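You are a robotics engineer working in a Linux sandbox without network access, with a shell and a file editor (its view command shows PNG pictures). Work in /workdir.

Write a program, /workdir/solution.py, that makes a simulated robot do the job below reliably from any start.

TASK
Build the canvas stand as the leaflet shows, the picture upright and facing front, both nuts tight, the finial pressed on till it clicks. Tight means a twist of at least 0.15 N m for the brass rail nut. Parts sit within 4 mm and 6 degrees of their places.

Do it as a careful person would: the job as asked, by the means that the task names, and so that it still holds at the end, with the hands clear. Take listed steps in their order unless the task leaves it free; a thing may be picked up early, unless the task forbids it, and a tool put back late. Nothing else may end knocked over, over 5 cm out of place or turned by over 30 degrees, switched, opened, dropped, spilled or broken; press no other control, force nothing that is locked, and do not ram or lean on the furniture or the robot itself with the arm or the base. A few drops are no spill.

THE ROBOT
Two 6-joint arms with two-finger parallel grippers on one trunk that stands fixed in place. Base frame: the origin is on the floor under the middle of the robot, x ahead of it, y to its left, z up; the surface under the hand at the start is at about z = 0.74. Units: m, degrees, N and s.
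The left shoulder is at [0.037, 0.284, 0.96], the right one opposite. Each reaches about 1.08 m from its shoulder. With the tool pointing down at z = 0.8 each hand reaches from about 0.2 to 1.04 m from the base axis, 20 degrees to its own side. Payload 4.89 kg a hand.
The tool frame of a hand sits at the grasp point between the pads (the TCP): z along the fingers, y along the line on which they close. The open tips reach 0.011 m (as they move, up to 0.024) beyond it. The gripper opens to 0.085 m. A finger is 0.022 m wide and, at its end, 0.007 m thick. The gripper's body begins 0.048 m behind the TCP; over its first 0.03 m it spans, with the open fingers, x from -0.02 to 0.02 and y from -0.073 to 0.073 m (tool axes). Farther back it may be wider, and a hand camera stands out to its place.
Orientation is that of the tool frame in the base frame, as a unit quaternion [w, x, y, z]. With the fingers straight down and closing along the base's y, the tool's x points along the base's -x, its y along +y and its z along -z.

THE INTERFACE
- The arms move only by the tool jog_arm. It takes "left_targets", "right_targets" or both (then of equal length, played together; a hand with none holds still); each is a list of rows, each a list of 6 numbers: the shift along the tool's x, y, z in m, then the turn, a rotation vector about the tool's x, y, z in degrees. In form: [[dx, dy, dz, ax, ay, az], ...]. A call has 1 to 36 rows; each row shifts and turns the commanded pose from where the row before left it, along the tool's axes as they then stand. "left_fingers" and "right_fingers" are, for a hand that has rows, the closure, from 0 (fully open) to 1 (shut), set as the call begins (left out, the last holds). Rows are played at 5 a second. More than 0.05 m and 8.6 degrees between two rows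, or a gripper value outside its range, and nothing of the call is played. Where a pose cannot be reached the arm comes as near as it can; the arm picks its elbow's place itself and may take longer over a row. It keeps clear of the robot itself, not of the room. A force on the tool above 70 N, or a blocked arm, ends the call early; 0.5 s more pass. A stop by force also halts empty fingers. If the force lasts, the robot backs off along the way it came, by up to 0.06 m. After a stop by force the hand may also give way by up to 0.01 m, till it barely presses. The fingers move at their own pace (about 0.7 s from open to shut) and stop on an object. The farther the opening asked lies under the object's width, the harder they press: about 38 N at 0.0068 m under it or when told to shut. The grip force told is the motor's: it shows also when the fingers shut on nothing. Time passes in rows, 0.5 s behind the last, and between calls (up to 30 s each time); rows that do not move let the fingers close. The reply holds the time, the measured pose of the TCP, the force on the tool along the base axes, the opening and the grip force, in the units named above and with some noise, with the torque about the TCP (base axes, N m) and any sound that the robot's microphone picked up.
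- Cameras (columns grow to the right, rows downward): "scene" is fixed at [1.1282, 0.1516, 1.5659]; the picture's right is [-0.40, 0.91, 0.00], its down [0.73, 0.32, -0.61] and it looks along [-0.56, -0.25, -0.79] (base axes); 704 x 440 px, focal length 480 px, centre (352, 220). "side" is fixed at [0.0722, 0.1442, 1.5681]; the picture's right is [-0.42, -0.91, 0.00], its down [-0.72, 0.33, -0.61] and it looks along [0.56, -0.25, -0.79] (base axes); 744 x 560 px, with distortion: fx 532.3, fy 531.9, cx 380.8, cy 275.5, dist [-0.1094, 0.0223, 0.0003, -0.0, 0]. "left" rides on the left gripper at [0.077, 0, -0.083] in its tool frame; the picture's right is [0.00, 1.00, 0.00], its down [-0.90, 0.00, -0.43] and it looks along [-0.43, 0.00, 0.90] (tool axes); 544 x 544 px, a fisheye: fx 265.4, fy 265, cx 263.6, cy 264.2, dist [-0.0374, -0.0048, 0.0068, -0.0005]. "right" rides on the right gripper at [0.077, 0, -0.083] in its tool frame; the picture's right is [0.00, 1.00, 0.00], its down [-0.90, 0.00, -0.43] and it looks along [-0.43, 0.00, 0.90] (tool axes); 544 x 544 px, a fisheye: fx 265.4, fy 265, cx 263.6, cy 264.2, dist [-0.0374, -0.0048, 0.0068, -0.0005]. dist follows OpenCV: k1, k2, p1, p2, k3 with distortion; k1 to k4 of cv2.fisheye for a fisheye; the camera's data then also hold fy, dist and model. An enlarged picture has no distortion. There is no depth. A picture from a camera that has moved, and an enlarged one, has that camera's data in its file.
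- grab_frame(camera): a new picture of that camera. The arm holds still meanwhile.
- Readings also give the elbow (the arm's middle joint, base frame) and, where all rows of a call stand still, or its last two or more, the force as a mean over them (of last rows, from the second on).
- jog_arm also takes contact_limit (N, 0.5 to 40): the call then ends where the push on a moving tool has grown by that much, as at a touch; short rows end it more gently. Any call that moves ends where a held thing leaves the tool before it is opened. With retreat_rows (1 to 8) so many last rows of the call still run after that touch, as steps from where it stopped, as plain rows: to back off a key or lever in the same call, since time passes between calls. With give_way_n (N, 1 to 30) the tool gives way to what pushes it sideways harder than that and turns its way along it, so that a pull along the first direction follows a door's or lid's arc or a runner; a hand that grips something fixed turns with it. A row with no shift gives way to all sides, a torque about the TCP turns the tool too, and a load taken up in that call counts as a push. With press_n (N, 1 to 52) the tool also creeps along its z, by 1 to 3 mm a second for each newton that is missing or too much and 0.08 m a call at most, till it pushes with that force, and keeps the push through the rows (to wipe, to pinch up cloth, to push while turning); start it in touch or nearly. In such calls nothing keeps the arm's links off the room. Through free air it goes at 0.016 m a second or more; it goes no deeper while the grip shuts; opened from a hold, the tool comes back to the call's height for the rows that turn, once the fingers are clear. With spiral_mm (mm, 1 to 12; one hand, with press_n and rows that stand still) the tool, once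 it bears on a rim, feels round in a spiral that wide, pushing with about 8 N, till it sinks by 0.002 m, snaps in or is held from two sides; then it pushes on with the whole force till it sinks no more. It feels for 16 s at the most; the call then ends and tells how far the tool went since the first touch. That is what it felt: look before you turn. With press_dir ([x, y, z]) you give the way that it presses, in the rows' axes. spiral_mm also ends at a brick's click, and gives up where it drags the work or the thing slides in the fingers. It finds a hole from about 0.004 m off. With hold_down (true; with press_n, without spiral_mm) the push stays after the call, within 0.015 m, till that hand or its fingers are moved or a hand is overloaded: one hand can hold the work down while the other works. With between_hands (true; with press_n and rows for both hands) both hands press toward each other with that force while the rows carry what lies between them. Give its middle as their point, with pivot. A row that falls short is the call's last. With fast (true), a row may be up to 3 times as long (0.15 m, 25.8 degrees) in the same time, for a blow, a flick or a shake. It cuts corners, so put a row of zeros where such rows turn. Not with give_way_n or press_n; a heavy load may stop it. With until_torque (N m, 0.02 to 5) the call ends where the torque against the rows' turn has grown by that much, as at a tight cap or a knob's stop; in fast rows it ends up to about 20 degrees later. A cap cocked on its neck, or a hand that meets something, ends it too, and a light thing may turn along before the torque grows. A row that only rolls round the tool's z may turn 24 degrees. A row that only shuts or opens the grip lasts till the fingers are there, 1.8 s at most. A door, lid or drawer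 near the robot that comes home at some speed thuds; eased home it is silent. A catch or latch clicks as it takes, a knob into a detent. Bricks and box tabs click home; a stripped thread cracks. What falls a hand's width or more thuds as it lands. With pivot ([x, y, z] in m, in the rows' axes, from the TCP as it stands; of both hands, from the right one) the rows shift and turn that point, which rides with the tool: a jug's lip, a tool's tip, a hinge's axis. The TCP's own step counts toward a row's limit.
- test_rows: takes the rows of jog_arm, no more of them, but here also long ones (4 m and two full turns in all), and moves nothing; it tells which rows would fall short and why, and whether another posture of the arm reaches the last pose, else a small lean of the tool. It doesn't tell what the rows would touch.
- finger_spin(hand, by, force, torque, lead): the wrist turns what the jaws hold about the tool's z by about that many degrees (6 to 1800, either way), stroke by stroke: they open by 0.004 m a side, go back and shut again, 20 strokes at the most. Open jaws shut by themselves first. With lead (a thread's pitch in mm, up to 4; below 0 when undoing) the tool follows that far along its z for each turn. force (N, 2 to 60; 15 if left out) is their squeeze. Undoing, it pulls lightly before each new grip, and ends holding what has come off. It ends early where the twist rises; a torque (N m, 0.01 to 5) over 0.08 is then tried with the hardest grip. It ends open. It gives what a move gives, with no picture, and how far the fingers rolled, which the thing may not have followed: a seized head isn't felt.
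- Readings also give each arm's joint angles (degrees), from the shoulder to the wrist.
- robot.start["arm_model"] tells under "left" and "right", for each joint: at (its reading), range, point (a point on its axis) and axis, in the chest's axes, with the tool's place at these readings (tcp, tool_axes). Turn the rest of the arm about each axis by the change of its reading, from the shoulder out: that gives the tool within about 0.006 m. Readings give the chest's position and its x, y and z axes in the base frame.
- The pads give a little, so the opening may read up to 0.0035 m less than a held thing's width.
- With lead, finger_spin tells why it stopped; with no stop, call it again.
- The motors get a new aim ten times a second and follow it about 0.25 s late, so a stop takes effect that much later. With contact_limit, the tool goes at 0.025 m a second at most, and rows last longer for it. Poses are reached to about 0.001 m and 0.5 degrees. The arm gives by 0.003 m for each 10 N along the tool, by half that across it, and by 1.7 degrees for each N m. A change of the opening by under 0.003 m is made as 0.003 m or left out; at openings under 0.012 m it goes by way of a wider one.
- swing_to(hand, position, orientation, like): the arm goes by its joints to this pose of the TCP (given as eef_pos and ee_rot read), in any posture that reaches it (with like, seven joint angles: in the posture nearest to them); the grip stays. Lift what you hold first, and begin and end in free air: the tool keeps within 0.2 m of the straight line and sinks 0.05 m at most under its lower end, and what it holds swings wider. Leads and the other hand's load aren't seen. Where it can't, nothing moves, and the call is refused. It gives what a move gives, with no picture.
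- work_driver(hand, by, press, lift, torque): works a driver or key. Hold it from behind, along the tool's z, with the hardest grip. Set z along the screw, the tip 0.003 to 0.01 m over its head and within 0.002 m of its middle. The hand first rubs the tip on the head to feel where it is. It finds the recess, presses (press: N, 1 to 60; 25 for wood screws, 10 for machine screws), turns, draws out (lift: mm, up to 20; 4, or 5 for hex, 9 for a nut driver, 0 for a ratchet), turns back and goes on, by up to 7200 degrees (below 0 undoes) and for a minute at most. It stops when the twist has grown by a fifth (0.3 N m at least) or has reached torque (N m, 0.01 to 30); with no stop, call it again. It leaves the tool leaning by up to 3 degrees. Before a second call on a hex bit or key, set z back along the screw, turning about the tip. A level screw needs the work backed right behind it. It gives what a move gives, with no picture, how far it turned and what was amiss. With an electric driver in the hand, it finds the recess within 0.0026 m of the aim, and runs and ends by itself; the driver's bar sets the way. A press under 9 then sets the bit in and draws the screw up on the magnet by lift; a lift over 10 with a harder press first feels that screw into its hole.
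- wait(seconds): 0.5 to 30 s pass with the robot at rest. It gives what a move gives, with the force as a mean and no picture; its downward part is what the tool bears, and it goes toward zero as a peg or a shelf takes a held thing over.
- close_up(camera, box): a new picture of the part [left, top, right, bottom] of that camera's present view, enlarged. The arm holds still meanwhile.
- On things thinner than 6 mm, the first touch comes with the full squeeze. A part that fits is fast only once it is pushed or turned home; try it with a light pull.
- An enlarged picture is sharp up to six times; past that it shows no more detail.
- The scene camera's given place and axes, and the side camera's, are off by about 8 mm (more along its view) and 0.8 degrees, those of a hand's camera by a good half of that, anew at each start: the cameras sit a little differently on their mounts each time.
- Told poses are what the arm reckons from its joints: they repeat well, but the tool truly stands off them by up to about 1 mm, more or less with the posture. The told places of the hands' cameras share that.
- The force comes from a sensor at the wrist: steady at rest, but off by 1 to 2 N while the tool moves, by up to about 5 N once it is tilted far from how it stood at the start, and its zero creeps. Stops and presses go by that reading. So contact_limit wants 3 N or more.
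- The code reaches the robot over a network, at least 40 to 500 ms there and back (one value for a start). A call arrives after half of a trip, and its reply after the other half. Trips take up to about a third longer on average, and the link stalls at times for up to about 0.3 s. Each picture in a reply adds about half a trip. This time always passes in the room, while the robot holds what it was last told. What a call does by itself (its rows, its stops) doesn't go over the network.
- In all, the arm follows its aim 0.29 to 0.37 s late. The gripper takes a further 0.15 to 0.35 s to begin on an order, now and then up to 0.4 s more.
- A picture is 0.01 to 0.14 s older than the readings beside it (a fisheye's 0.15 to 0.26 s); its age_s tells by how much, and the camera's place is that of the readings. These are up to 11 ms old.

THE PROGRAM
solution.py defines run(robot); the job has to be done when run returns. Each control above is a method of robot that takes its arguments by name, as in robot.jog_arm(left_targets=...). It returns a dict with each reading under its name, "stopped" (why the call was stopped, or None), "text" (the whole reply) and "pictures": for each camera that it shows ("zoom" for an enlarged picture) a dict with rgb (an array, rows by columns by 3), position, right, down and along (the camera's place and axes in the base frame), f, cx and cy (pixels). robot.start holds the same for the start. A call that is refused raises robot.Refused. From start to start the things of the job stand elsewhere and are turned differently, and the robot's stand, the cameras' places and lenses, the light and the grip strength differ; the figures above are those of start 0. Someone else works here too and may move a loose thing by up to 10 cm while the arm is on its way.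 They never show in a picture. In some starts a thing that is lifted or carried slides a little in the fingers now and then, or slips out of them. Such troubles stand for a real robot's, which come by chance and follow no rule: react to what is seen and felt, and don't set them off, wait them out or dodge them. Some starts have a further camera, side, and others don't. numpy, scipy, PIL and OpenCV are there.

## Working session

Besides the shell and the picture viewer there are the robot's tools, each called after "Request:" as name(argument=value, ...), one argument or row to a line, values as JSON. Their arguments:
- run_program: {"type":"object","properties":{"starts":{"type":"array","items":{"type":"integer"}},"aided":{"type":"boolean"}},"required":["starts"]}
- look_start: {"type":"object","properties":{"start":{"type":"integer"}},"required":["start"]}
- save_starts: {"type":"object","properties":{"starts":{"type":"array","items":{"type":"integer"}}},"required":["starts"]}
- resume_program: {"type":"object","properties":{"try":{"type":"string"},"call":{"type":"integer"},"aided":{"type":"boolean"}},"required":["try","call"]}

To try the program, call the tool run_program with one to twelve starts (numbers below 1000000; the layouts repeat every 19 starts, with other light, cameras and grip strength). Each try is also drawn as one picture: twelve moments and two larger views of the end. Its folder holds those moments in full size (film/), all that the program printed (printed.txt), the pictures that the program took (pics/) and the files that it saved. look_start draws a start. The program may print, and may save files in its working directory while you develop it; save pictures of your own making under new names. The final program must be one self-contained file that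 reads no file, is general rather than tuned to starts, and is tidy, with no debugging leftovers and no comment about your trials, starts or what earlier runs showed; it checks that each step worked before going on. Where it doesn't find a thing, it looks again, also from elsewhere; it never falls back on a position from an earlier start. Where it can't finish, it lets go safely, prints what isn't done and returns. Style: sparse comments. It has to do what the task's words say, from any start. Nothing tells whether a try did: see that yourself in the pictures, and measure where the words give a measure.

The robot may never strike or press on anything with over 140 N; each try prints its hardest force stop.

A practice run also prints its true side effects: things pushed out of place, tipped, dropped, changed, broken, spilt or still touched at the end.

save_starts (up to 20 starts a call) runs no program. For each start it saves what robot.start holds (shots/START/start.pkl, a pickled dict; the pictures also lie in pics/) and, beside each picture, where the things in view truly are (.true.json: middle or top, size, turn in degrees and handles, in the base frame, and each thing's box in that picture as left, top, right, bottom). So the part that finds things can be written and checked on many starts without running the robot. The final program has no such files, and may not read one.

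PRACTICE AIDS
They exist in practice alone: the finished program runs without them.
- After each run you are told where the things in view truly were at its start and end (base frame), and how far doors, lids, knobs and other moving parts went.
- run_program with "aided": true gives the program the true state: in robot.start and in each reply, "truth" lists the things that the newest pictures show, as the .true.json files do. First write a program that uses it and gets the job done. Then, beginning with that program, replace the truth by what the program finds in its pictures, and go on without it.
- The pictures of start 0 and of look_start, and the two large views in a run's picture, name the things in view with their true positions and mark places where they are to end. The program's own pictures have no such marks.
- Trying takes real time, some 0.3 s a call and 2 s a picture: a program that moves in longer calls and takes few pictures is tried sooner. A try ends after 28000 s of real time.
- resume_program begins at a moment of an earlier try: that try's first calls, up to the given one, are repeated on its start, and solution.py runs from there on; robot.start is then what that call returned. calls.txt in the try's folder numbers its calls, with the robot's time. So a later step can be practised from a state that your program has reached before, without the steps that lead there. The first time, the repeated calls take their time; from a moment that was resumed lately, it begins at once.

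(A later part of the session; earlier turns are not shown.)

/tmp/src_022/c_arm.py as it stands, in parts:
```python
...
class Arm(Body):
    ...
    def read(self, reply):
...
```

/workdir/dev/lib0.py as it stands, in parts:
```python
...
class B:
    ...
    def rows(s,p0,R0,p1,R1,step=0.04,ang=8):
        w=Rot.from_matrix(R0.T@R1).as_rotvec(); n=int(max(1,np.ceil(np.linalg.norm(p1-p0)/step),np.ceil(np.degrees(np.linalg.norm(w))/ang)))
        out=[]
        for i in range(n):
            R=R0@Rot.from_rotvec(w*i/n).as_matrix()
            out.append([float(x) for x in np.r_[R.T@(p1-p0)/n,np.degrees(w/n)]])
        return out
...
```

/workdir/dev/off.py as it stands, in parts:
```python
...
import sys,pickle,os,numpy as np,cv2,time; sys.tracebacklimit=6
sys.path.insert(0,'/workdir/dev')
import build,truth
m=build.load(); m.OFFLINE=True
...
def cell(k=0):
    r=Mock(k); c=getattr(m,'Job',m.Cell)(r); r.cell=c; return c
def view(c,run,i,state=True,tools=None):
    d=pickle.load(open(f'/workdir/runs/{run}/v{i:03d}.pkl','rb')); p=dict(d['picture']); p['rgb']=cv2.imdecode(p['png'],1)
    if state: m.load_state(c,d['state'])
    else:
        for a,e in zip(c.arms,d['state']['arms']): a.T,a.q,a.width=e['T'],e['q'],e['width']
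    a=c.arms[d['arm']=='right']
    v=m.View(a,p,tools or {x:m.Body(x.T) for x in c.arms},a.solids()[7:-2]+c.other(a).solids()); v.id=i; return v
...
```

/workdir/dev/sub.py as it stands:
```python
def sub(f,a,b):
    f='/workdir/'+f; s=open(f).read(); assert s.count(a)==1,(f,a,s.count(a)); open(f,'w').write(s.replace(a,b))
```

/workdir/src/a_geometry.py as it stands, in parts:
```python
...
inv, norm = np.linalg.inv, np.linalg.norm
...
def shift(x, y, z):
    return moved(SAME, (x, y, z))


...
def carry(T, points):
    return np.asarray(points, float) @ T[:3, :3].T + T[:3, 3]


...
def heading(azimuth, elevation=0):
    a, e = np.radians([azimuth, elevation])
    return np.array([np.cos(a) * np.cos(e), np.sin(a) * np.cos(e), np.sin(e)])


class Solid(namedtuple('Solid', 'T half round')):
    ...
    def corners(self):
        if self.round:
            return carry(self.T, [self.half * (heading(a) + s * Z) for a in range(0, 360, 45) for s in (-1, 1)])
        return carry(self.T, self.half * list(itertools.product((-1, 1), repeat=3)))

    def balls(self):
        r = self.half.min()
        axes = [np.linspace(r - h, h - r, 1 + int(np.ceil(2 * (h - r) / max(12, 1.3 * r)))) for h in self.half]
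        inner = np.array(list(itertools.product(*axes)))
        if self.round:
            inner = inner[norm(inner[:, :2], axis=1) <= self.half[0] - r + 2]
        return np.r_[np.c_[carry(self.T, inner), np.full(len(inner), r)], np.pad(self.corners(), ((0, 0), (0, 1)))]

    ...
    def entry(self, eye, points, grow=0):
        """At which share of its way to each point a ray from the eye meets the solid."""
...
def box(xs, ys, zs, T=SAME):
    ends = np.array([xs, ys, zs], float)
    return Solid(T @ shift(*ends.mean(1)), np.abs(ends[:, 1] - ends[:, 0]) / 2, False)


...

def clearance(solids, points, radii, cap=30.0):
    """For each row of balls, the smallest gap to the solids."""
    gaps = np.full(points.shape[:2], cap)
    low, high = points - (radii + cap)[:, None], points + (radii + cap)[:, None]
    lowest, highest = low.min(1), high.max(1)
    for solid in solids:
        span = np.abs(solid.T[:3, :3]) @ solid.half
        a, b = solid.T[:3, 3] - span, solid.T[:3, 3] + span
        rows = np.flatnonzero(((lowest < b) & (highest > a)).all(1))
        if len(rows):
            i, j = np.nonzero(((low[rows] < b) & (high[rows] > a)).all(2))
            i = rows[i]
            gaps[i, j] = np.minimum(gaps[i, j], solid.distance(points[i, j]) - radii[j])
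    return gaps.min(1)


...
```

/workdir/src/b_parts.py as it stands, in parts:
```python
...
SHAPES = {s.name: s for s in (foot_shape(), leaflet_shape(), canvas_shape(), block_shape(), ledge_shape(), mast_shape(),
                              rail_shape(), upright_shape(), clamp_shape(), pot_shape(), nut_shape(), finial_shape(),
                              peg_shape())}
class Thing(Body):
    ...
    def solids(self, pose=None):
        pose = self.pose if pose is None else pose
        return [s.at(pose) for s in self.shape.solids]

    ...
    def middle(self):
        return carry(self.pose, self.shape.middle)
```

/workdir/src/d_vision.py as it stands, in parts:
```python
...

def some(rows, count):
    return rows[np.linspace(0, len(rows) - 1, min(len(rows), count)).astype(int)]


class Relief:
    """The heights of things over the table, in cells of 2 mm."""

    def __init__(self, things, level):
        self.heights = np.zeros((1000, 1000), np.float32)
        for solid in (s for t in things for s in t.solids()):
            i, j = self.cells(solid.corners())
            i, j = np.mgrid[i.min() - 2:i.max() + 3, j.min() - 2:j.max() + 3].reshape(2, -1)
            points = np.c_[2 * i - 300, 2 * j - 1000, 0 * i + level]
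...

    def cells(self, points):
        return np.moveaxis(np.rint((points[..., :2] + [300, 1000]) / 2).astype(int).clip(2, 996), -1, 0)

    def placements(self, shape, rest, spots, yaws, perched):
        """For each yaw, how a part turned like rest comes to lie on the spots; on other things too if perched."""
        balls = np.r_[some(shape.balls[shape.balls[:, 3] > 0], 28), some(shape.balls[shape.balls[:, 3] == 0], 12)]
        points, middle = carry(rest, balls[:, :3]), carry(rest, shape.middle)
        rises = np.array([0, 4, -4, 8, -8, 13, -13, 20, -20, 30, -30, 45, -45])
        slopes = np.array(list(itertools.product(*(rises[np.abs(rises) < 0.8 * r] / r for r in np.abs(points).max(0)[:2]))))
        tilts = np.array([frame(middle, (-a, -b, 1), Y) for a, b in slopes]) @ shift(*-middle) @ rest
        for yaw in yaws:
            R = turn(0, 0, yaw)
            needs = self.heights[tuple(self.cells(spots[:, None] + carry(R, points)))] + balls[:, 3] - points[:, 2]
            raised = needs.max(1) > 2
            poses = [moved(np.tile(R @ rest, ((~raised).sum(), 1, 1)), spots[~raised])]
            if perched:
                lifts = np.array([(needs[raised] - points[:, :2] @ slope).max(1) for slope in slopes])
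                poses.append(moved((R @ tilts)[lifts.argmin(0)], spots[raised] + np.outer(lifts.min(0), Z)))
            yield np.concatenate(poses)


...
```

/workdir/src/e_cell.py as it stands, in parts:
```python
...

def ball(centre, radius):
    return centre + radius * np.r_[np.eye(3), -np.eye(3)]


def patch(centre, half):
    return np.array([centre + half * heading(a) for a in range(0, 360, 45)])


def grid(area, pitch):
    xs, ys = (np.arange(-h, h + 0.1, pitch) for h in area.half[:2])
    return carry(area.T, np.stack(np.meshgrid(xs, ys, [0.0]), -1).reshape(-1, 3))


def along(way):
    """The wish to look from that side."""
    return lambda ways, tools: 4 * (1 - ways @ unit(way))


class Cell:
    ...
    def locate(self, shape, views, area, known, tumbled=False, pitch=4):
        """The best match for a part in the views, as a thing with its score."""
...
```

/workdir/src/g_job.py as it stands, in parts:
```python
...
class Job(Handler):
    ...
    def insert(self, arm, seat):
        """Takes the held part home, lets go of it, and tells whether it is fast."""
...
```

```bash
cd /workdir; python3 - <<'E'
import sys; sys.path.insert(0,'dev')
from sub import sub
def between(f,a,b,new):
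    f='/workdir/'+f; s=open(f).read(); i=s.index(a); j=s.index(b,i); open(f,'w').write(s[:i]+new+s[j:])
V='src/d_vision.py'
between(V,"class Relief:","    def placements(",'''def cells(points):
    """The indices of 2 mm cells in a map of 2 m square that wraps round."""
    return np.rint(points[..., :2] / 2).astype(np.int32) @ np.int32([1000, 1])


class Relief:
    """The heights of things over the table."""

    def __init__(self, things, level):
        self.heights = np.zeros(1000 ** 2, np.float32)
        for solid in (s for t in things for s in t.solids()):
            points = grid(box(*np.c_[solid.corners().min(0) - 2, solid.corners().max(0) + 2][:2], (level, level)), 2)
            tops = 1e6 * (1 - solid.entry(points[0] + 1e6 * Z, points))
            self.heights[cells(points)] = np.maximum(self.heights[cells(points)], tops)

''')
sub(V,"self.heights[tuple(self.cells(spots[:, None] + carry(R, points)))] + balls[:, 3] - points[:, 2]","self.heights[cells(spots)[:, None] + cells(carry(R, points))] + np.float32(balls[:, 3] - points[:, 2])")
sub(V,"(needs[raised] - points[:, :2] @ slope).max(1) for slope in slopes]","(needs - np.float32(points[:, :2] @ slope)[:, None]).max(0) for slope in slopes]")
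sub(V,"""            if perched:
                lifts""","""            if perched:
                needs = np.ascontiguousarray(needs[raised].T)
                lifts""")
between('src/e_cell.py',"def ball(centre","def along(",'')
sub('src/a_geometry.py',"def clearance(",'''def ball(centre, radius):
    return centre + radius * np.r_[np.eye(3), -np.eye(3)]


def patch(centre, half):
    return np.array([centre + half * heading(a) for a in range(0, 360, 45)])


def grid(area, pitch):
    xs, ys = (np.arange(-h, h + 0.1, pitch) for h in area.half[:2])
    return carry(area.T, np.stack(np.meshgrid(xs, ys, [0.0]), -1).reshape(-1, 3))


def some(rows, count):
    return rows[np.linspace(0, len(rows) - 1, min(len(rows), count)).astype(int)]


def clearance(''')
between(V,"def some(rows","def cells(",'')
E
cat > /tmp/t6.py <<'E'
import sys,glob; sys.path.insert(0,'/workdir/dev')
from off import *
lg=m.log; m.log=lambda *a:(lg(*a) if a[0] in('locate',) else None)
for run,name,ids,p in (('022_start108','nut',(103,104),(690,77)),('022_start107','nut',(98,99),(503,54)),('022_start115','upright',(36,37),(830,-145)),
   ('021_start99','ledge',(72,73),(380,-130)),('021_start99','finial',(72,73),(450,-30)),('021_start100','peg',(63,64),(720,-150)),('021_start100','mast',(135,136),(450,-40)),('022_start129','canvas',(149,150),(250,-200))):
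    c=cell(0); view(c,run,ids[0]); 
    cand=[t for t in c.things if t.shape.name==name and not t.seat]; lost=min(cand,key=lambda t:m.norm(t.middle[:2]-p)); c.things.remove(lost)
    if name=='finial': c.things=[t for t in c.things if t.shape.name!='ledge']
    vs=[view(c,run,i,False) for i in ids]
    c.locate(m.SHAPES[name],vs,m.box((-140,140),(-140,140),(-1,1),m.shift(*p,0)),c.things,True)
E
python3 /tmp/t6.py 2>&1 | tail -40
```

```text
   0.0 c3 locate nut [103, 104] (0.85 0.89 93) [691.3 129.3 747.4] [1.0, 0.0, 0.0] [-0. -0.  1.] 5.2s
   0.0 c6 locate nut [98, 99] (0.92 0.97 99) [503.1  53.5 746.8] [1.0, 0.0, 0.0] [-0. -0.  1.] 3.6s
   0.0 c9 locate upright [36, 37] (0.90 0.87 156) [ 827.3 -146.3  748.6] [0.0, 0.0, 1.0] [1. 0. 0.] 5.2s
   0.0 c12 locate ledge [72, 73] (0.95 0.90 521) [ 384.  -132.4  752.2] [0.03, -1.0, 0.0] [-0. -0.  1.] 19.5s
   0.0 c15 locate finial [72, 73] (0.80 0.75 67) [453.5 -34.8 751.4] [1.0, 0.0, -0.0] [-0.  0.  1.] 3.9s
   0.0 c18 locate peg [63, 64] (0.69 0.57 79) [ 699.1 -201.   746.8] [-0.0, -0.0, 1.0] [ 1.  0. -0.] 2.8s
   0.0 c21 locate mast [135, 136] (0.64 0.64 133) [428.9 -45.9 745.8] [-0.4, 0.92, -0.0] [-0.  1.  0.] 10.9s
   0.0 c24 locate canvas [149, 150] (0.51 0.41 108) [ 233.2 -217.9  837.3] [0.09, -1.0, -0.0] [ 0. -0.  1.] 6.8s
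```

```bash
cd /workdir && wc -l src/*.py && ls dev && cat src/a_geometry.py src/b_parts.py
```

```text
  189 src/a_geometry.py
  318 src/b_parts.py
  236 src/c_arm.py
  314 src/d_vision.py
  261 src/e_cell.py
  182 src/f_plan.py
  441 src/g_job.py
 1941 total
build.py
footpath.py
fuzz.py
grid.py
hooks.py
lg.sh
lib0.py
meas.py
off.py
plan_test.py
res.py
rng.sh
sheet.py
slid.py
sub.py
t_self.py
t_steps.py
t_survey.py
truth.py
tune.py
"""Builds the canvas stand. Lengths are in mm, angles in degrees, poses are 4 x 4 matrices."""
import itertools
from collections import namedtuple
from functools import lru_cache

import cv2
import numpy as np
from scipy.linalg import eigh
from scipy.sparse.csgraph import shortest_path
from scipy.spatial.transform import Rotation

inv, norm = np.linalg.inv, np.linalg.norm
X, Y, Z = np.eye(3)
SAME = np.eye(4)


class Trouble(Exception):
    """A step did not work."""


class Slipped(Trouble):
    """The part is not in the fingers."""


class NoWay(Trouble):
    """An arm has no free way."""


class Missing(Trouble):
    """A part is not where it was."""


# Geometry

def unit(v):
    return v / norm(v, axis=-1, keepdims=True)


def moved(T, v):
    T = np.array(T)
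    T[..., :3, 3] += v
    return T


def shift(x, y, z):
    return moved(SAME, (x, y, z))


def twist(v):
    """The pose for a shift and a rotation vector; also for rows of them."""
    v = np.asarray(v, float)
    T = np.tile(SAME, v.shape[:-1] + (1, 1))
    T[..., :3, :3] = Rotation.from_rotvec(v[..., 3:], degrees=True).as_matrix()
    return moved(T, v[..., :3])


def turn(x, y, z):
    return twist((0, 0, 0, x, y, z))


def offset(A, B):
    """The shift and the rotation vector from A to B, in A's axes."""
    D = inv(A) @ B
    return np.r_[D[:3, 3], Rotation.from_matrix(D[:3, :3]).as_rotvec(degrees=True)]


def frame(origin, z, y):
    z = unit(np.asarray(z, float))
    x = unit(np.cross(y, z))
    return np.r_[np.c_[x, np.cross(z, x), z, origin], [[0, 0, 0, 1]]]


def carry(T, points):
    return np.asarray(points, float) @ T[:3, :3].T + T[:3, 3]


def about(axis, angles):
    c, s = np.cos(np.radians(angles)), np.sin(np.radians(angles))
    i, j = (axis + 1) % 3, (axis + 2) % 3
    R = np.tile(np.eye(3), (len(c), 1, 1))
    R[:, i, i], R[:, i, j], R[:, j, i], R[:, j, j] = c, -s, s, c
    return R


def heading(azimuth, elevation=0):
    a, e = np.radians([azimuth, elevation])
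    return np.array([np.cos(a) * np.cos(e), np.sin(a) * np.cos(e), np.sin(e)])


class Solid(namedtuple('Solid', 'T half round')):
    """A box, or a cylinder along its z."""

    def at(self, T):
        return Solid(T @ self.T, self.half, self.round)

    def corners(self):
        if self.round:
            return carry(self.T, [self.half * (heading(a) + s * Z) for a in range(0, 360, 45) for s in (-1, 1)])
        return carry(self.T, self.half * list(itertools.product((-1, 1), repeat=3)))

    def balls(self):
        r = self.half.min()
        axes = [np.linspace(r - h, h - r, 1 + int(np.ceil(2 * (h - r) / max(12, 1.3 * r)))) for h in self.half]
        inner = np.array(list(itertools.product(*axes)))
        if self.round:
            inner = inner[norm(inner[:, :2], axis=1) <= self.half[0] - r + 2]
        return np.r_[np.c_[carry(self.T, inner), np.full(len(inner), r)], np.pad(self.corners(), ((0, 0), (0, 1)))]

    def distance(self, points):
        d = np.abs((points - self.T[:3, 3]) @ self.T[:3, :3])
        if self.round:
            d = np.stack([np.hypot(d[..., 0], d[..., 1]), d[..., 2]], -1) - self.half[1:]
        else:
            d = d - self.half
        return norm(np.maximum(d, 0), axis=-1) + np.minimum(d.max(-1), 0)

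    def entry(self, eye, points, grow=0):
        """At which share of its way to each point a ray from the eye meets the solid."""
        o, d, half = (eye - self.T[:3, 3]) @ self.T[:3, :3], (points - eye) @ self.T[:3, :3] + 1e-9, self.half + grow
        ends = (-half - o) / d, (half - o) / d
        enter, leave = np.minimum(*ends).max(1), np.maximum(*ends).min(1)
        if self.round:
            a = (d[:, :2] ** 2).sum(1)
            mid = -(d[:, :2] @ o[:2]) / a
            span = np.sqrt(np.maximum(mid ** 2 - (o[:2] @ o[:2] - half[0] ** 2) / a, 0))
            enter, leave = np.maximum(enter, mid - span), np.minimum(leave, mid + span)
        return np.where((enter < leave) & (leave > 0), enter, np.inf)


def box(xs, ys, zs, T=SAME):
    ends = np.array([xs, ys, zs], float)
    return Solid(T @ shift(*ends.mean(1)), np.abs(ends[:, 1] - ends[:, 0]) / 2, False)


def rod(a, b, r):
    a, b = np.array([a, b], float)
    return Solid(frame((a + b) / 2, b - a, [0.31, 0.87, 0.38]), np.array([r, r, norm(b - a) / 2]), True)


def ball(centre, radius):
    return centre + radius * np.r_[np.eye(3), -np.eye(3)]


def patch(centre, half):
    return np.array([centre + half * heading(a) for a in range(0, 360, 45)])


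def grid(area, pitch):
    xs, ys = (np.arange(-h, h + 0.1, pitch) for h in area.half[:2])
    return carry(area.T, np.stack(np.meshgrid(xs, ys, [0.0]), -1).reshape(-1, 3))


def some(rows, count):
    return rows[np.linspace(0, len(rows) - 1, min(len(rows), count)).astype(int)]


def clearance(solids, points, radii, cap=30.0):
    """For each row of balls, the smallest gap to the solids."""
    gaps = np.full(points.shape[:2], cap)
    low, high = points - (radii + cap)[:, None], points + (radii + cap)[:, None]
    lowest, highest = low.min(1), high.max(1)
    for solid in solids:
        span = np.abs(solid.T[:3, :3]) @ solid.half
        a, b = solid.T[:3, 3] - span, solid.T[:3, 3] + span
        rows = np.flatnonzero(((lowest < b) & (highest > a)).all(1))
        if len(rows):
            i, j = np.nonzero(((low[rows] < b) & (high[rows] > a)).all(2))
            i = rows[i]
            gaps[i, j] = np.minimum(gaps[i, j], solid.distance(points[i, j]) - radii[j])
    return gaps.min(1)


class Body:
    """A pose relative to a parent."""

    def __init__(self, T, parent=None):
        self.T, self.parent = T, parent

    def chain(self, tools):
        parent = tools.get(self.parent, self.parent)
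        links = parent.chain(tools) if parent else []
        return links + [(self, links[-1][1] @ self.T if links else self.T)]

    @property
    def pose(self):
        return self.chain({})[-1][1]

    def put(self, pose, parent):
        self.T, self.parent = inv(parent.pose) @ pose, parent
# The parts: the edges that a camera sees, their solids, how they can lie and how they can be gripped

BEAM = shift(0, 32.1, 51.7) @ turn(-10, 0, 0)
SPAN, MORTISE, PLATE = 82.0, 30.0, 16.0
PEG_LEVEL, LEDGE_LEVEL, RAIL_LEVEL, CLAMP_LEVEL, MAST_LEVEL = 52.5, 60.0, 185.0, 256.0, 288.0
ALONG_X, ALONG_Y = frame((0, 0, 0), X, Z), frame((0, 0, 0), -Y, Z)
Grip = namedtuple('Grip', 'T width cost rank', defaults=[0])


def fingertip(width):
    return np.sqrt(57.5 ** 2 - (min(width, 86) / 2 - 5.5) ** 2) - 33


def rectangle(w, d, x=0, y=0):
    return [(x - w / 2, y - d / 2), (x + w / 2, y - d / 2), (x + w / 2, y + d / 2), (x - w / 2, y + d / 2)]


def circle(r, x=0, y=0, sides=16):
    return [(x, y) + heading(a)[:2] * r / np.cos(np.pi / sides) for a in np.arange(sides) * 360 / sides]


class Shape:
    def __init__(self, name, spins=1, warm=True):
        """spins is how often the part repeats about its z, 0 for a round one."""
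        self.name, self.spins, self.warm = name, spins, warm
        self.edges, self.solids, self.grips = [], [], []

    def line(self, a, b, n1, n2, T=SAME, smooth=False, count=None):
        a, b = np.array([a, b], float)
        count = count or int(np.clip(norm(b - a) / 2, 1, 24))
        axes = np.array([unit(b - a), n1, n2]) @ T[:3, :3].T
        for t in (np.arange(count) + 0.7) / (count + 0.4):
            self.edges.append(np.r_[carry(T, a + (b - a) * t), axes.ravel(), smooth])

    def rim(self, outline, z, up=1, T=SAME, hole=False):
        for a, b in zip(outline, outline[1:] + outline[:1]):
            side = up * Z if hole else unit(np.array([b[1] - a[1], a[0] - b[0], 0.0]))
            self.line([*a, z], [*b, z], up * Z, side, T)

    def hole(self, outline, z0, z1, T=SAME):
        self.rim(outline, z0, -1, T, True)
        self.rim(outline, z1, 1, T, True)

    def loft(self, sections, T=SAME):
        """A body through pairs of an outline and a height."""
        self.rim(*sections[0], -1, T)
        self.rim(*sections[-1], 1, T)
        rings = [np.c_[outline, np.full(len(outline), z)] for outline, z in sections]
        for lower, upper in zip(rings, rings[1:]):
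            sides = unit(np.cross(np.roll(lower, -1, 0) - lower, upper - lower))
            for edge in zip(lower, upper, sides, np.roll(sides, 1, 0)):
                self.line(*edge, T)

    def prism(self, outline, z0, z1, T=SAME):
        self.loft([(outline, z0), (outline, z1)], T)

    def lathe(self, profile):
        below = None
        for (r0, z0), (r1, z1) in zip(profile, profile[1:]):
            slope = np.degrees(np.arctan2(r0 - r1, z1 - z0))
            for a in range(0, 360, 15):
                start, count = heading(a) * r0 + z0 * Z, int(np.clip((z1 - z0) / 2, 1, 6))
                if r1:
                    self.line(start, heading(a) * r1 + z1 * Z, heading(a - 7.5, slope), heading(a + 7.5, slope), SAME, True, count)
                if below is not None:
                    self.line(start, heading(a + 15) * r0 + z0 * Z, heading(a + 7.5, below), heading(a + 7.5, slope), SAME, True, 1)
            below = slope

    def drum(self, r, z0, z1):
        self.lathe([(r, z0), (r, z1)])
        outline = circle(r, sides=16 if r < 10 else 24)
        self.rim(outline, z0, -1)
        self.rim(outline, z1, 1)
        self.solids.append(rod(z0 * Z, z1 * Z, r))

    def grip(self, point, across, down, width, tilts, cost=0.0):
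        """The fingers come along down, tilted about across, and reach as far as point."""
        for tilt, side in itertools.product(tilts, (1, -1)):
            T = frame(point, down, across) @ turn(0, tilt, 0)
            corner = -11 * np.clip(tilt / 30, -1, 1)
            rise = (11 - abs(corner)) * abs(np.sin(np.radians(tilt)))
            T = moved(T @ shift(-corner, 0, -fingertip(width)), -rise * np.asarray(down)) @ turn(0, 0, 90 - 90 * side)
            self.grips.append(Grip(T, width, cost(T) if callable(cost) else cost + abs(tilt) / 45))

    def flip(self, centre, across, width, up, then):
        """Adds grips for a part that lies with up upward: to lift it, and to lay it down again with then upward."""
        for angle, side, spin in itertools.product((-20, 0, 20, 35, 45, 55), (0, 180), self.turns):
            back = np.cos(np.radians(angle)) * up + np.sin(np.radians(angle)) * then
            T = frame(centre, across * (back @ across) - back, across) @ turn(0, 0, side) @ shift(0, 0, 8 - fingertip(width))
            floors = (up, then)[:1 + (angle > 30)]
            for floor in floors:
                tips = carry(T, np.c_[rectangle(22, width + 22), [fingertip(width)] * 4])
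                T = moved(T, max((self.corners @ floor).min() + 1.5 - (tips @ floor).min(), 0) * floor)
            self.grips.append(Grip(spin @ T, width, 3 + abs(abs(angle - 22.5) - 22.5) / 30, self.rank(floors[-1])))

    def nearest(self, up):
        return np.argmax([(self.turns[:, :3, :3] @ rest[2, :3] @ up).max() for rest in self.rests])

    def rank(self, up):
        """How many regrips it takes to turn the part the right way up."""
        return self.ranks[self.nearest(up)]

    def finish(self, *ranks):
        """Each rank lists directions that may point up when the part lies loose."""
        self.turns = np.array([turn(0, 0, a) for a in range(0, 360, 360 // (self.spins or 24))])
        self.edges = np.array(self.edges)
        inside = np.min([s.distance(self.edges[:, :3]) for s in self.solids], 0) < -1
        self.edges = np.random.default_rng(0).permutation(self.edges[~inside])
        self.balls = np.concatenate([s.balls() for s in self.solids])
        self.corners = np.concatenate([s.corners() for s in self.solids])
        self.middle = (self.corners.min(0) + self.corners.max(0)) / 2
        self.radius = norm(self.corners - self.middle, axis=1).max()
        self.rests, self.ranks = [], [k for k, ups in enumerate(ranks) for _ in ups]
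        for up in itertools.chain(*ranks):
            T = inv(frame(self.middle, up, Y if abs(up[1]) < 0.5 else Z))
            self.rests.append(shift(0, 0, -carry(T, self.corners)[:, 2].min()) @ T)
        return self


def foot_shape():
    s = Shape('foot')
    s.rim(rectangle(215.6, 179.4), 15.2)
    s.prism(rectangle(204, 33.5), -38, 0, BEAM)
    for x, w, d in ((-SPAN, 18.4, 14.4), (0, 22.5, 12.5), (SPAN, 18.4, 14.4)):
        s.rim(rectangle(w, d, x), 0, 1, BEAM, True)
    s.rim(circle(30.3, 0, -56.1, 32), 24)
    s.rim(circle(24.5, 0, -56.1, 32), 24, hole=True)
    s.solids = [box((-108, 108), (-90, 90), (0, PLATE)), box((-102, 102), (-16.75, 16.75), (-38, 0), BEAM)]
    s.solids += [box((24.5, 29.5), (-11, 11), (PLATE, 24), shift(0, -56.1, 0) @ turn(0, 0, a)) for a in range(0, 360, 45)]
    return s.finish([Z])


def bar_shape(name, w, d, taper, level, neck, pin, top, holds):
    s = Shape(name, 2)
    s.loft([(rectangle(2 * w - 4, 2 * d - 4), 0), (rectangle(2 * w, 2 * d), 2), (rectangle(2 * w, 2 * d), taper), (rectangle(*neck), level)])
    s.lathe([(pin, level + 1), (pin, top - 2)])
    s.rim(circle(pin - 1, sides=8), top)
    s.solids = [box((-w, w), (-d, d), (2, taper)), box((2 - w, w - 2), (2 - d, d - 2), (0, 4)),
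                box(*np.outer(neck, (-0.5, 0.5)), (taper - 2, level)), rod(level * Z, top * Z, pin)]
    for (across, down, width, depth), side, (k, z) in itertools.product(
            ((X, Y, 2 * w, d), (Y, X, 2 * d, w)), (1, -1), enumerate(holds)):
        # The camera should look toward the end that goes in.
        s.grip(z * Z + side * down * (depth - 2), across, side * down, width, (0, 15, -15, 30, -30, 45, -45),
               lambda T: 0.25 * k + 0.8 * (T[2, 0] > 0) + 1.5 * abs(T[2, 2] + 0.5))
    return s


def upright_shape():
    s = bar_shape('upright', 9, 7, 176, RAIL_LEVEL, (12, 8), 2.9, 210, (110, 135, 90, 160, 50))
    s.hole(circle(3.22, 0, PEG_LEVEL, 8), -7, 7, ALONG_Y)
    return s.finish([Y, X])


def mast_shape():
    return bar_shape('mast', 11, 6, 280, MAST_LEVEL, (17, 7), 3, 298, (222, 240, 260, 150, 100, 55)).finish([Y, X])


def peg_shape():
    s = Shape('peg', 0)
    s.drum(7.5, 0, 18)
    s.lathe([(3, 19), (3, 34.5)])
    s.rim(circle(1.8, sides=8), 37)
    s.solids.append(rod(18 * Z, 37 * Z, 3))
    for a in range(0, 360, 15):
        side, across = heading(a), heading(a + 90)
        for tilt in (55, 47):
            s.grip(1.3 * Z + side * (6.2 - 22 * np.cos(np.radians(tilt))), across, -Z, 15, [-tilt])
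        for tilt, cost in ((0, 0), (15, 0), (30, 0.6), (45, 0.3), (55, 0.3)):
            corner = 11 * min(tilt / 30, 1)
            s.grip(6.2 * side + (15.2 - (11 + corner) * np.cos(np.radians(tilt))) * Z, across, side, 15, [-tilt], cost)
    return s.finish([Z, X])


def ledge_shape():
    s = Shape('ledge')
    s.prism([(-41, 0), (16, 0), (16, 16), (-34.5, 16), (-34.5, 23), (-41, 23)], -104, 104, ALONG_X)
    for x, w, d in ((-SPAN, 19.2, 15.2), (0, 23.2, 13.2), (SPAN, 19.2, 15.2)):
        s.hole(rectangle(w, d, x), 0, 16)
    s.solids = [box((-104, 104), (-41, 16), (0, 16)), box((-104, 104), (-41, -34.5), (14, 23))]
    for x in (0, 20, -20):
        s.grip((x, -37.75, 16.6), Y, -Z, 6.5, [0], 0.5 + abs(x) / 30)
        s.grip((x, -12.5, 3), Y, -Z, 57, (0, 20, -20), abs(x) / 30)
    over = unit(np.array([0, -7, -50.5]))
    s.finish([Z], [X, -X], [over, Y, -Y])
    for end in (X, -X):
        s.flip((0, -12.5, 9), Y, 57, end, Z)
        s.flip((0, -12.5, 9), Y, 57, over, end)
        s.flip((0, -8, 8), Z, 16, Y, end)
        s.flip((0, -37, 11.5), Z, 23, -Y, end)
    return s


def rail_shape():
    s = Shape('rail', 2)
    s.prism(rectangle(200, 28), 0, 14)
    for outline in (circle(3.6, -SPAN, 0, 8), rectangle(23, 13.1), circle(3.6, SPAN, 0, 8)):
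        s.hole(outline, 0, 14)
    s.solids = [box((-100, 100), (-14, 14), (0, 14))]
    for x in (0, 25, -25, 50, -50, 75, -75):
        s.grip((x, 0, 2), Y, -Z, 28, (0, 15, -15, 30, -30, 45, -45), abs(x) / 40)
    s.finish([Z], [X], [Y])
    s.flip(s.middle, Y, 28, X, Z)
    for end in (X, -X):
        s.flip(s.middle, Z, 14, Y, end)
    return s


def tumbler(s, width):
    """Finishes a round part that may also lie on its side or on its head."""
    s.finish([Z], [X], [-Z])
    s.flip(s.middle, Y, width, X, Z)
    s.flip(s.middle, Y, width, -Z, X)
    return s


def nut_shape():
    s = Shape('nut', 0)
    s.drum(13.25, 3.6, 15)
    s.lathe([(7, 0), (7, 3.6)])
    s.rim(circle(7), 0, -1)
    s.hole(circle(3.1, sides=12), 0, 15)
    s.solids.append(rod(0 * Z, 4 * Z, 7))
    for a in range(0, 180, 15):
        s.grip(4 * Z, heading(a), -Z, 26.3, [0])
        s.grip(3 * Z, heading(a), -Z, 26.3, (20, -20, 40, -40))
    return tumbler(s, 26.3)


def canvas_shape():
    s = Shape('canvas')
    s.prism(rectangle(130, 16), 0, 180)
    s.edges = [e for e in s.edges if e[2] > 0 or abs(e[0]) > 42]
    s.solids = [box((-65, 65), (-8, 8), (0, 180))]
    for x in (36, -36, 46, -46):
        s.grip((x, 0, 157), Y, -Z, 16, (0, 20, -20, 40, -40), abs(x) / 40)
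    s.finish([Z])
    s.rests[0] = shift(0, 0, 8) @ s.rests[0]
    return s


def block_shape():
    s = Shape('block')
    s.solids = [box((-40, 40), (-35, 35), (0, 8)), box((-40, 40), (9, 22), (8, 32)), box((-40, 40), (-22, -9), (8, 32))]
    s.rim(rectangle(80, 70), 8)
    return s.finish([Z])


def clamp_shape():
    s = Shape('clamp')
    s.prism([(-41, -7), (-35, -7), (-35, 0), (9, 0), (9, -7), (15, -7), (15, 18), (-41, 18)], -26, 26, ALONG_X)
    s.hole(rectangle(23.2, 13.2), 0, 18)
    s.solids = [box((-26, 26), (-41, 15), (0, 18)), box((-26, 26), (-41, -35), (-7, 2)), box((-26, 26), (9, 15), (-7, 2))]
    s.grip((0, -6, 3), X, -Z, 52, (0, 15, -15, 30, -30))
    s.grip((0, -13, 0), Y, -Z, 56, (0, 15, -15, 30, -30), 0.3)
    s.finish([Z], [X, -X, Y, -Y], [-Z])
    for side, across, width in ((X, Y, 56), (-X, Y, 56), (Y, X, 52), (-Y, X, 52)):
        s.flip((0, -13, 9), across, width, side, Z)
        s.flip((0, -13, 9), across, width, -Z, side)
    return s


def pot_shape():
    s = Shape('pot', 0, False)
    s.drum(22.5, 0, 50)
    s.rim(circle(20.5, sides=24), 50, hole=True)
    for a in range(0, 180, 15):
        s.grip(25 * Z, heading(a), -Z, 45, (0, 20, -20, 40, -40))
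        s.grip(38 * Z, heading(a), -Z, 45, (0, 10, -10), 0.5)
    return tumbler(s, 45)


def finial_shape():
    s = Shape('finial', 0)
    s.lathe([(12.1, 0), (12.1, 16.5), (9.5, 21.5), (5, 23.5), (0, 24)])
    s.rim(circle(12.1, sides=24), 0, -1)
    s.solids = [rod(0 * Z, 16.5 * Z, 12.1), rod(12 * Z, 22.5 * Z, 7.2)]
    for a in range(0, 180, 15):
        s.grip(3 * Z, heading(a), -Z, 24.2, (0, 20, -20, 40, -40))
    return tumbler(s, 24.2)


def leaflet_shape():
    s = Shape('leaflet', 1, False)
    board = shift(0, -96.5, 0) @ turn(60.5, 0, 0)
    s.rim(rectangle(420, 306, 0, 153), 0, 1, board)
    for x in (-101, 0, 101):
        s.line((x, 10, 0), (x, 274, 0), Z, Z, board, count=16)
    for y in (98, 186, 274):
        s.line((-201, y, 0), (201, y, 0), Z, Z, board)
    s.solids = [box((-210, 210), (0, 306), (-40, 0), board), box((-210, 210), (30, 96.5), (0, 225))]
    s.finish([Z])
    s.rests[0] = SAME
    return s


SHAPES = {s.name: s for s in (foot_shape(), leaflet_shape(), canvas_shape(), block_shape(), ledge_shape(), mast_shape(),
                              rail_shape(), upright_shape(), clamp_shape(), pot_shape(), nut_shape(), finial_shape(),
                              peg_shape())}


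class Thing(Body):
    def __init__(self, shape, T, parent):
        super().__init__(T, parent)
        self.shape, self.seat = shape, None
        self.settle()

    def settle(self):
        """Notes how the part lies: its upward direction, the height of its middle, and whether something props it up."""
        self.up, self.level = self.T[2, :3], carry(self.T, self.shape.middle)[2]
        self.perched = abs(self.level - carry(self.shape.rests[self.shape.nearest(self.up)], self.shape.middle)[2]) > 1.5

    def solids(self, pose=None):
        pose = self.pose if pose is None else pose
        return [s.at(pose) for s in self.shape.solids]

    @property
    def middle(self):
        return carry(self.pose, self.shape.middle)
```

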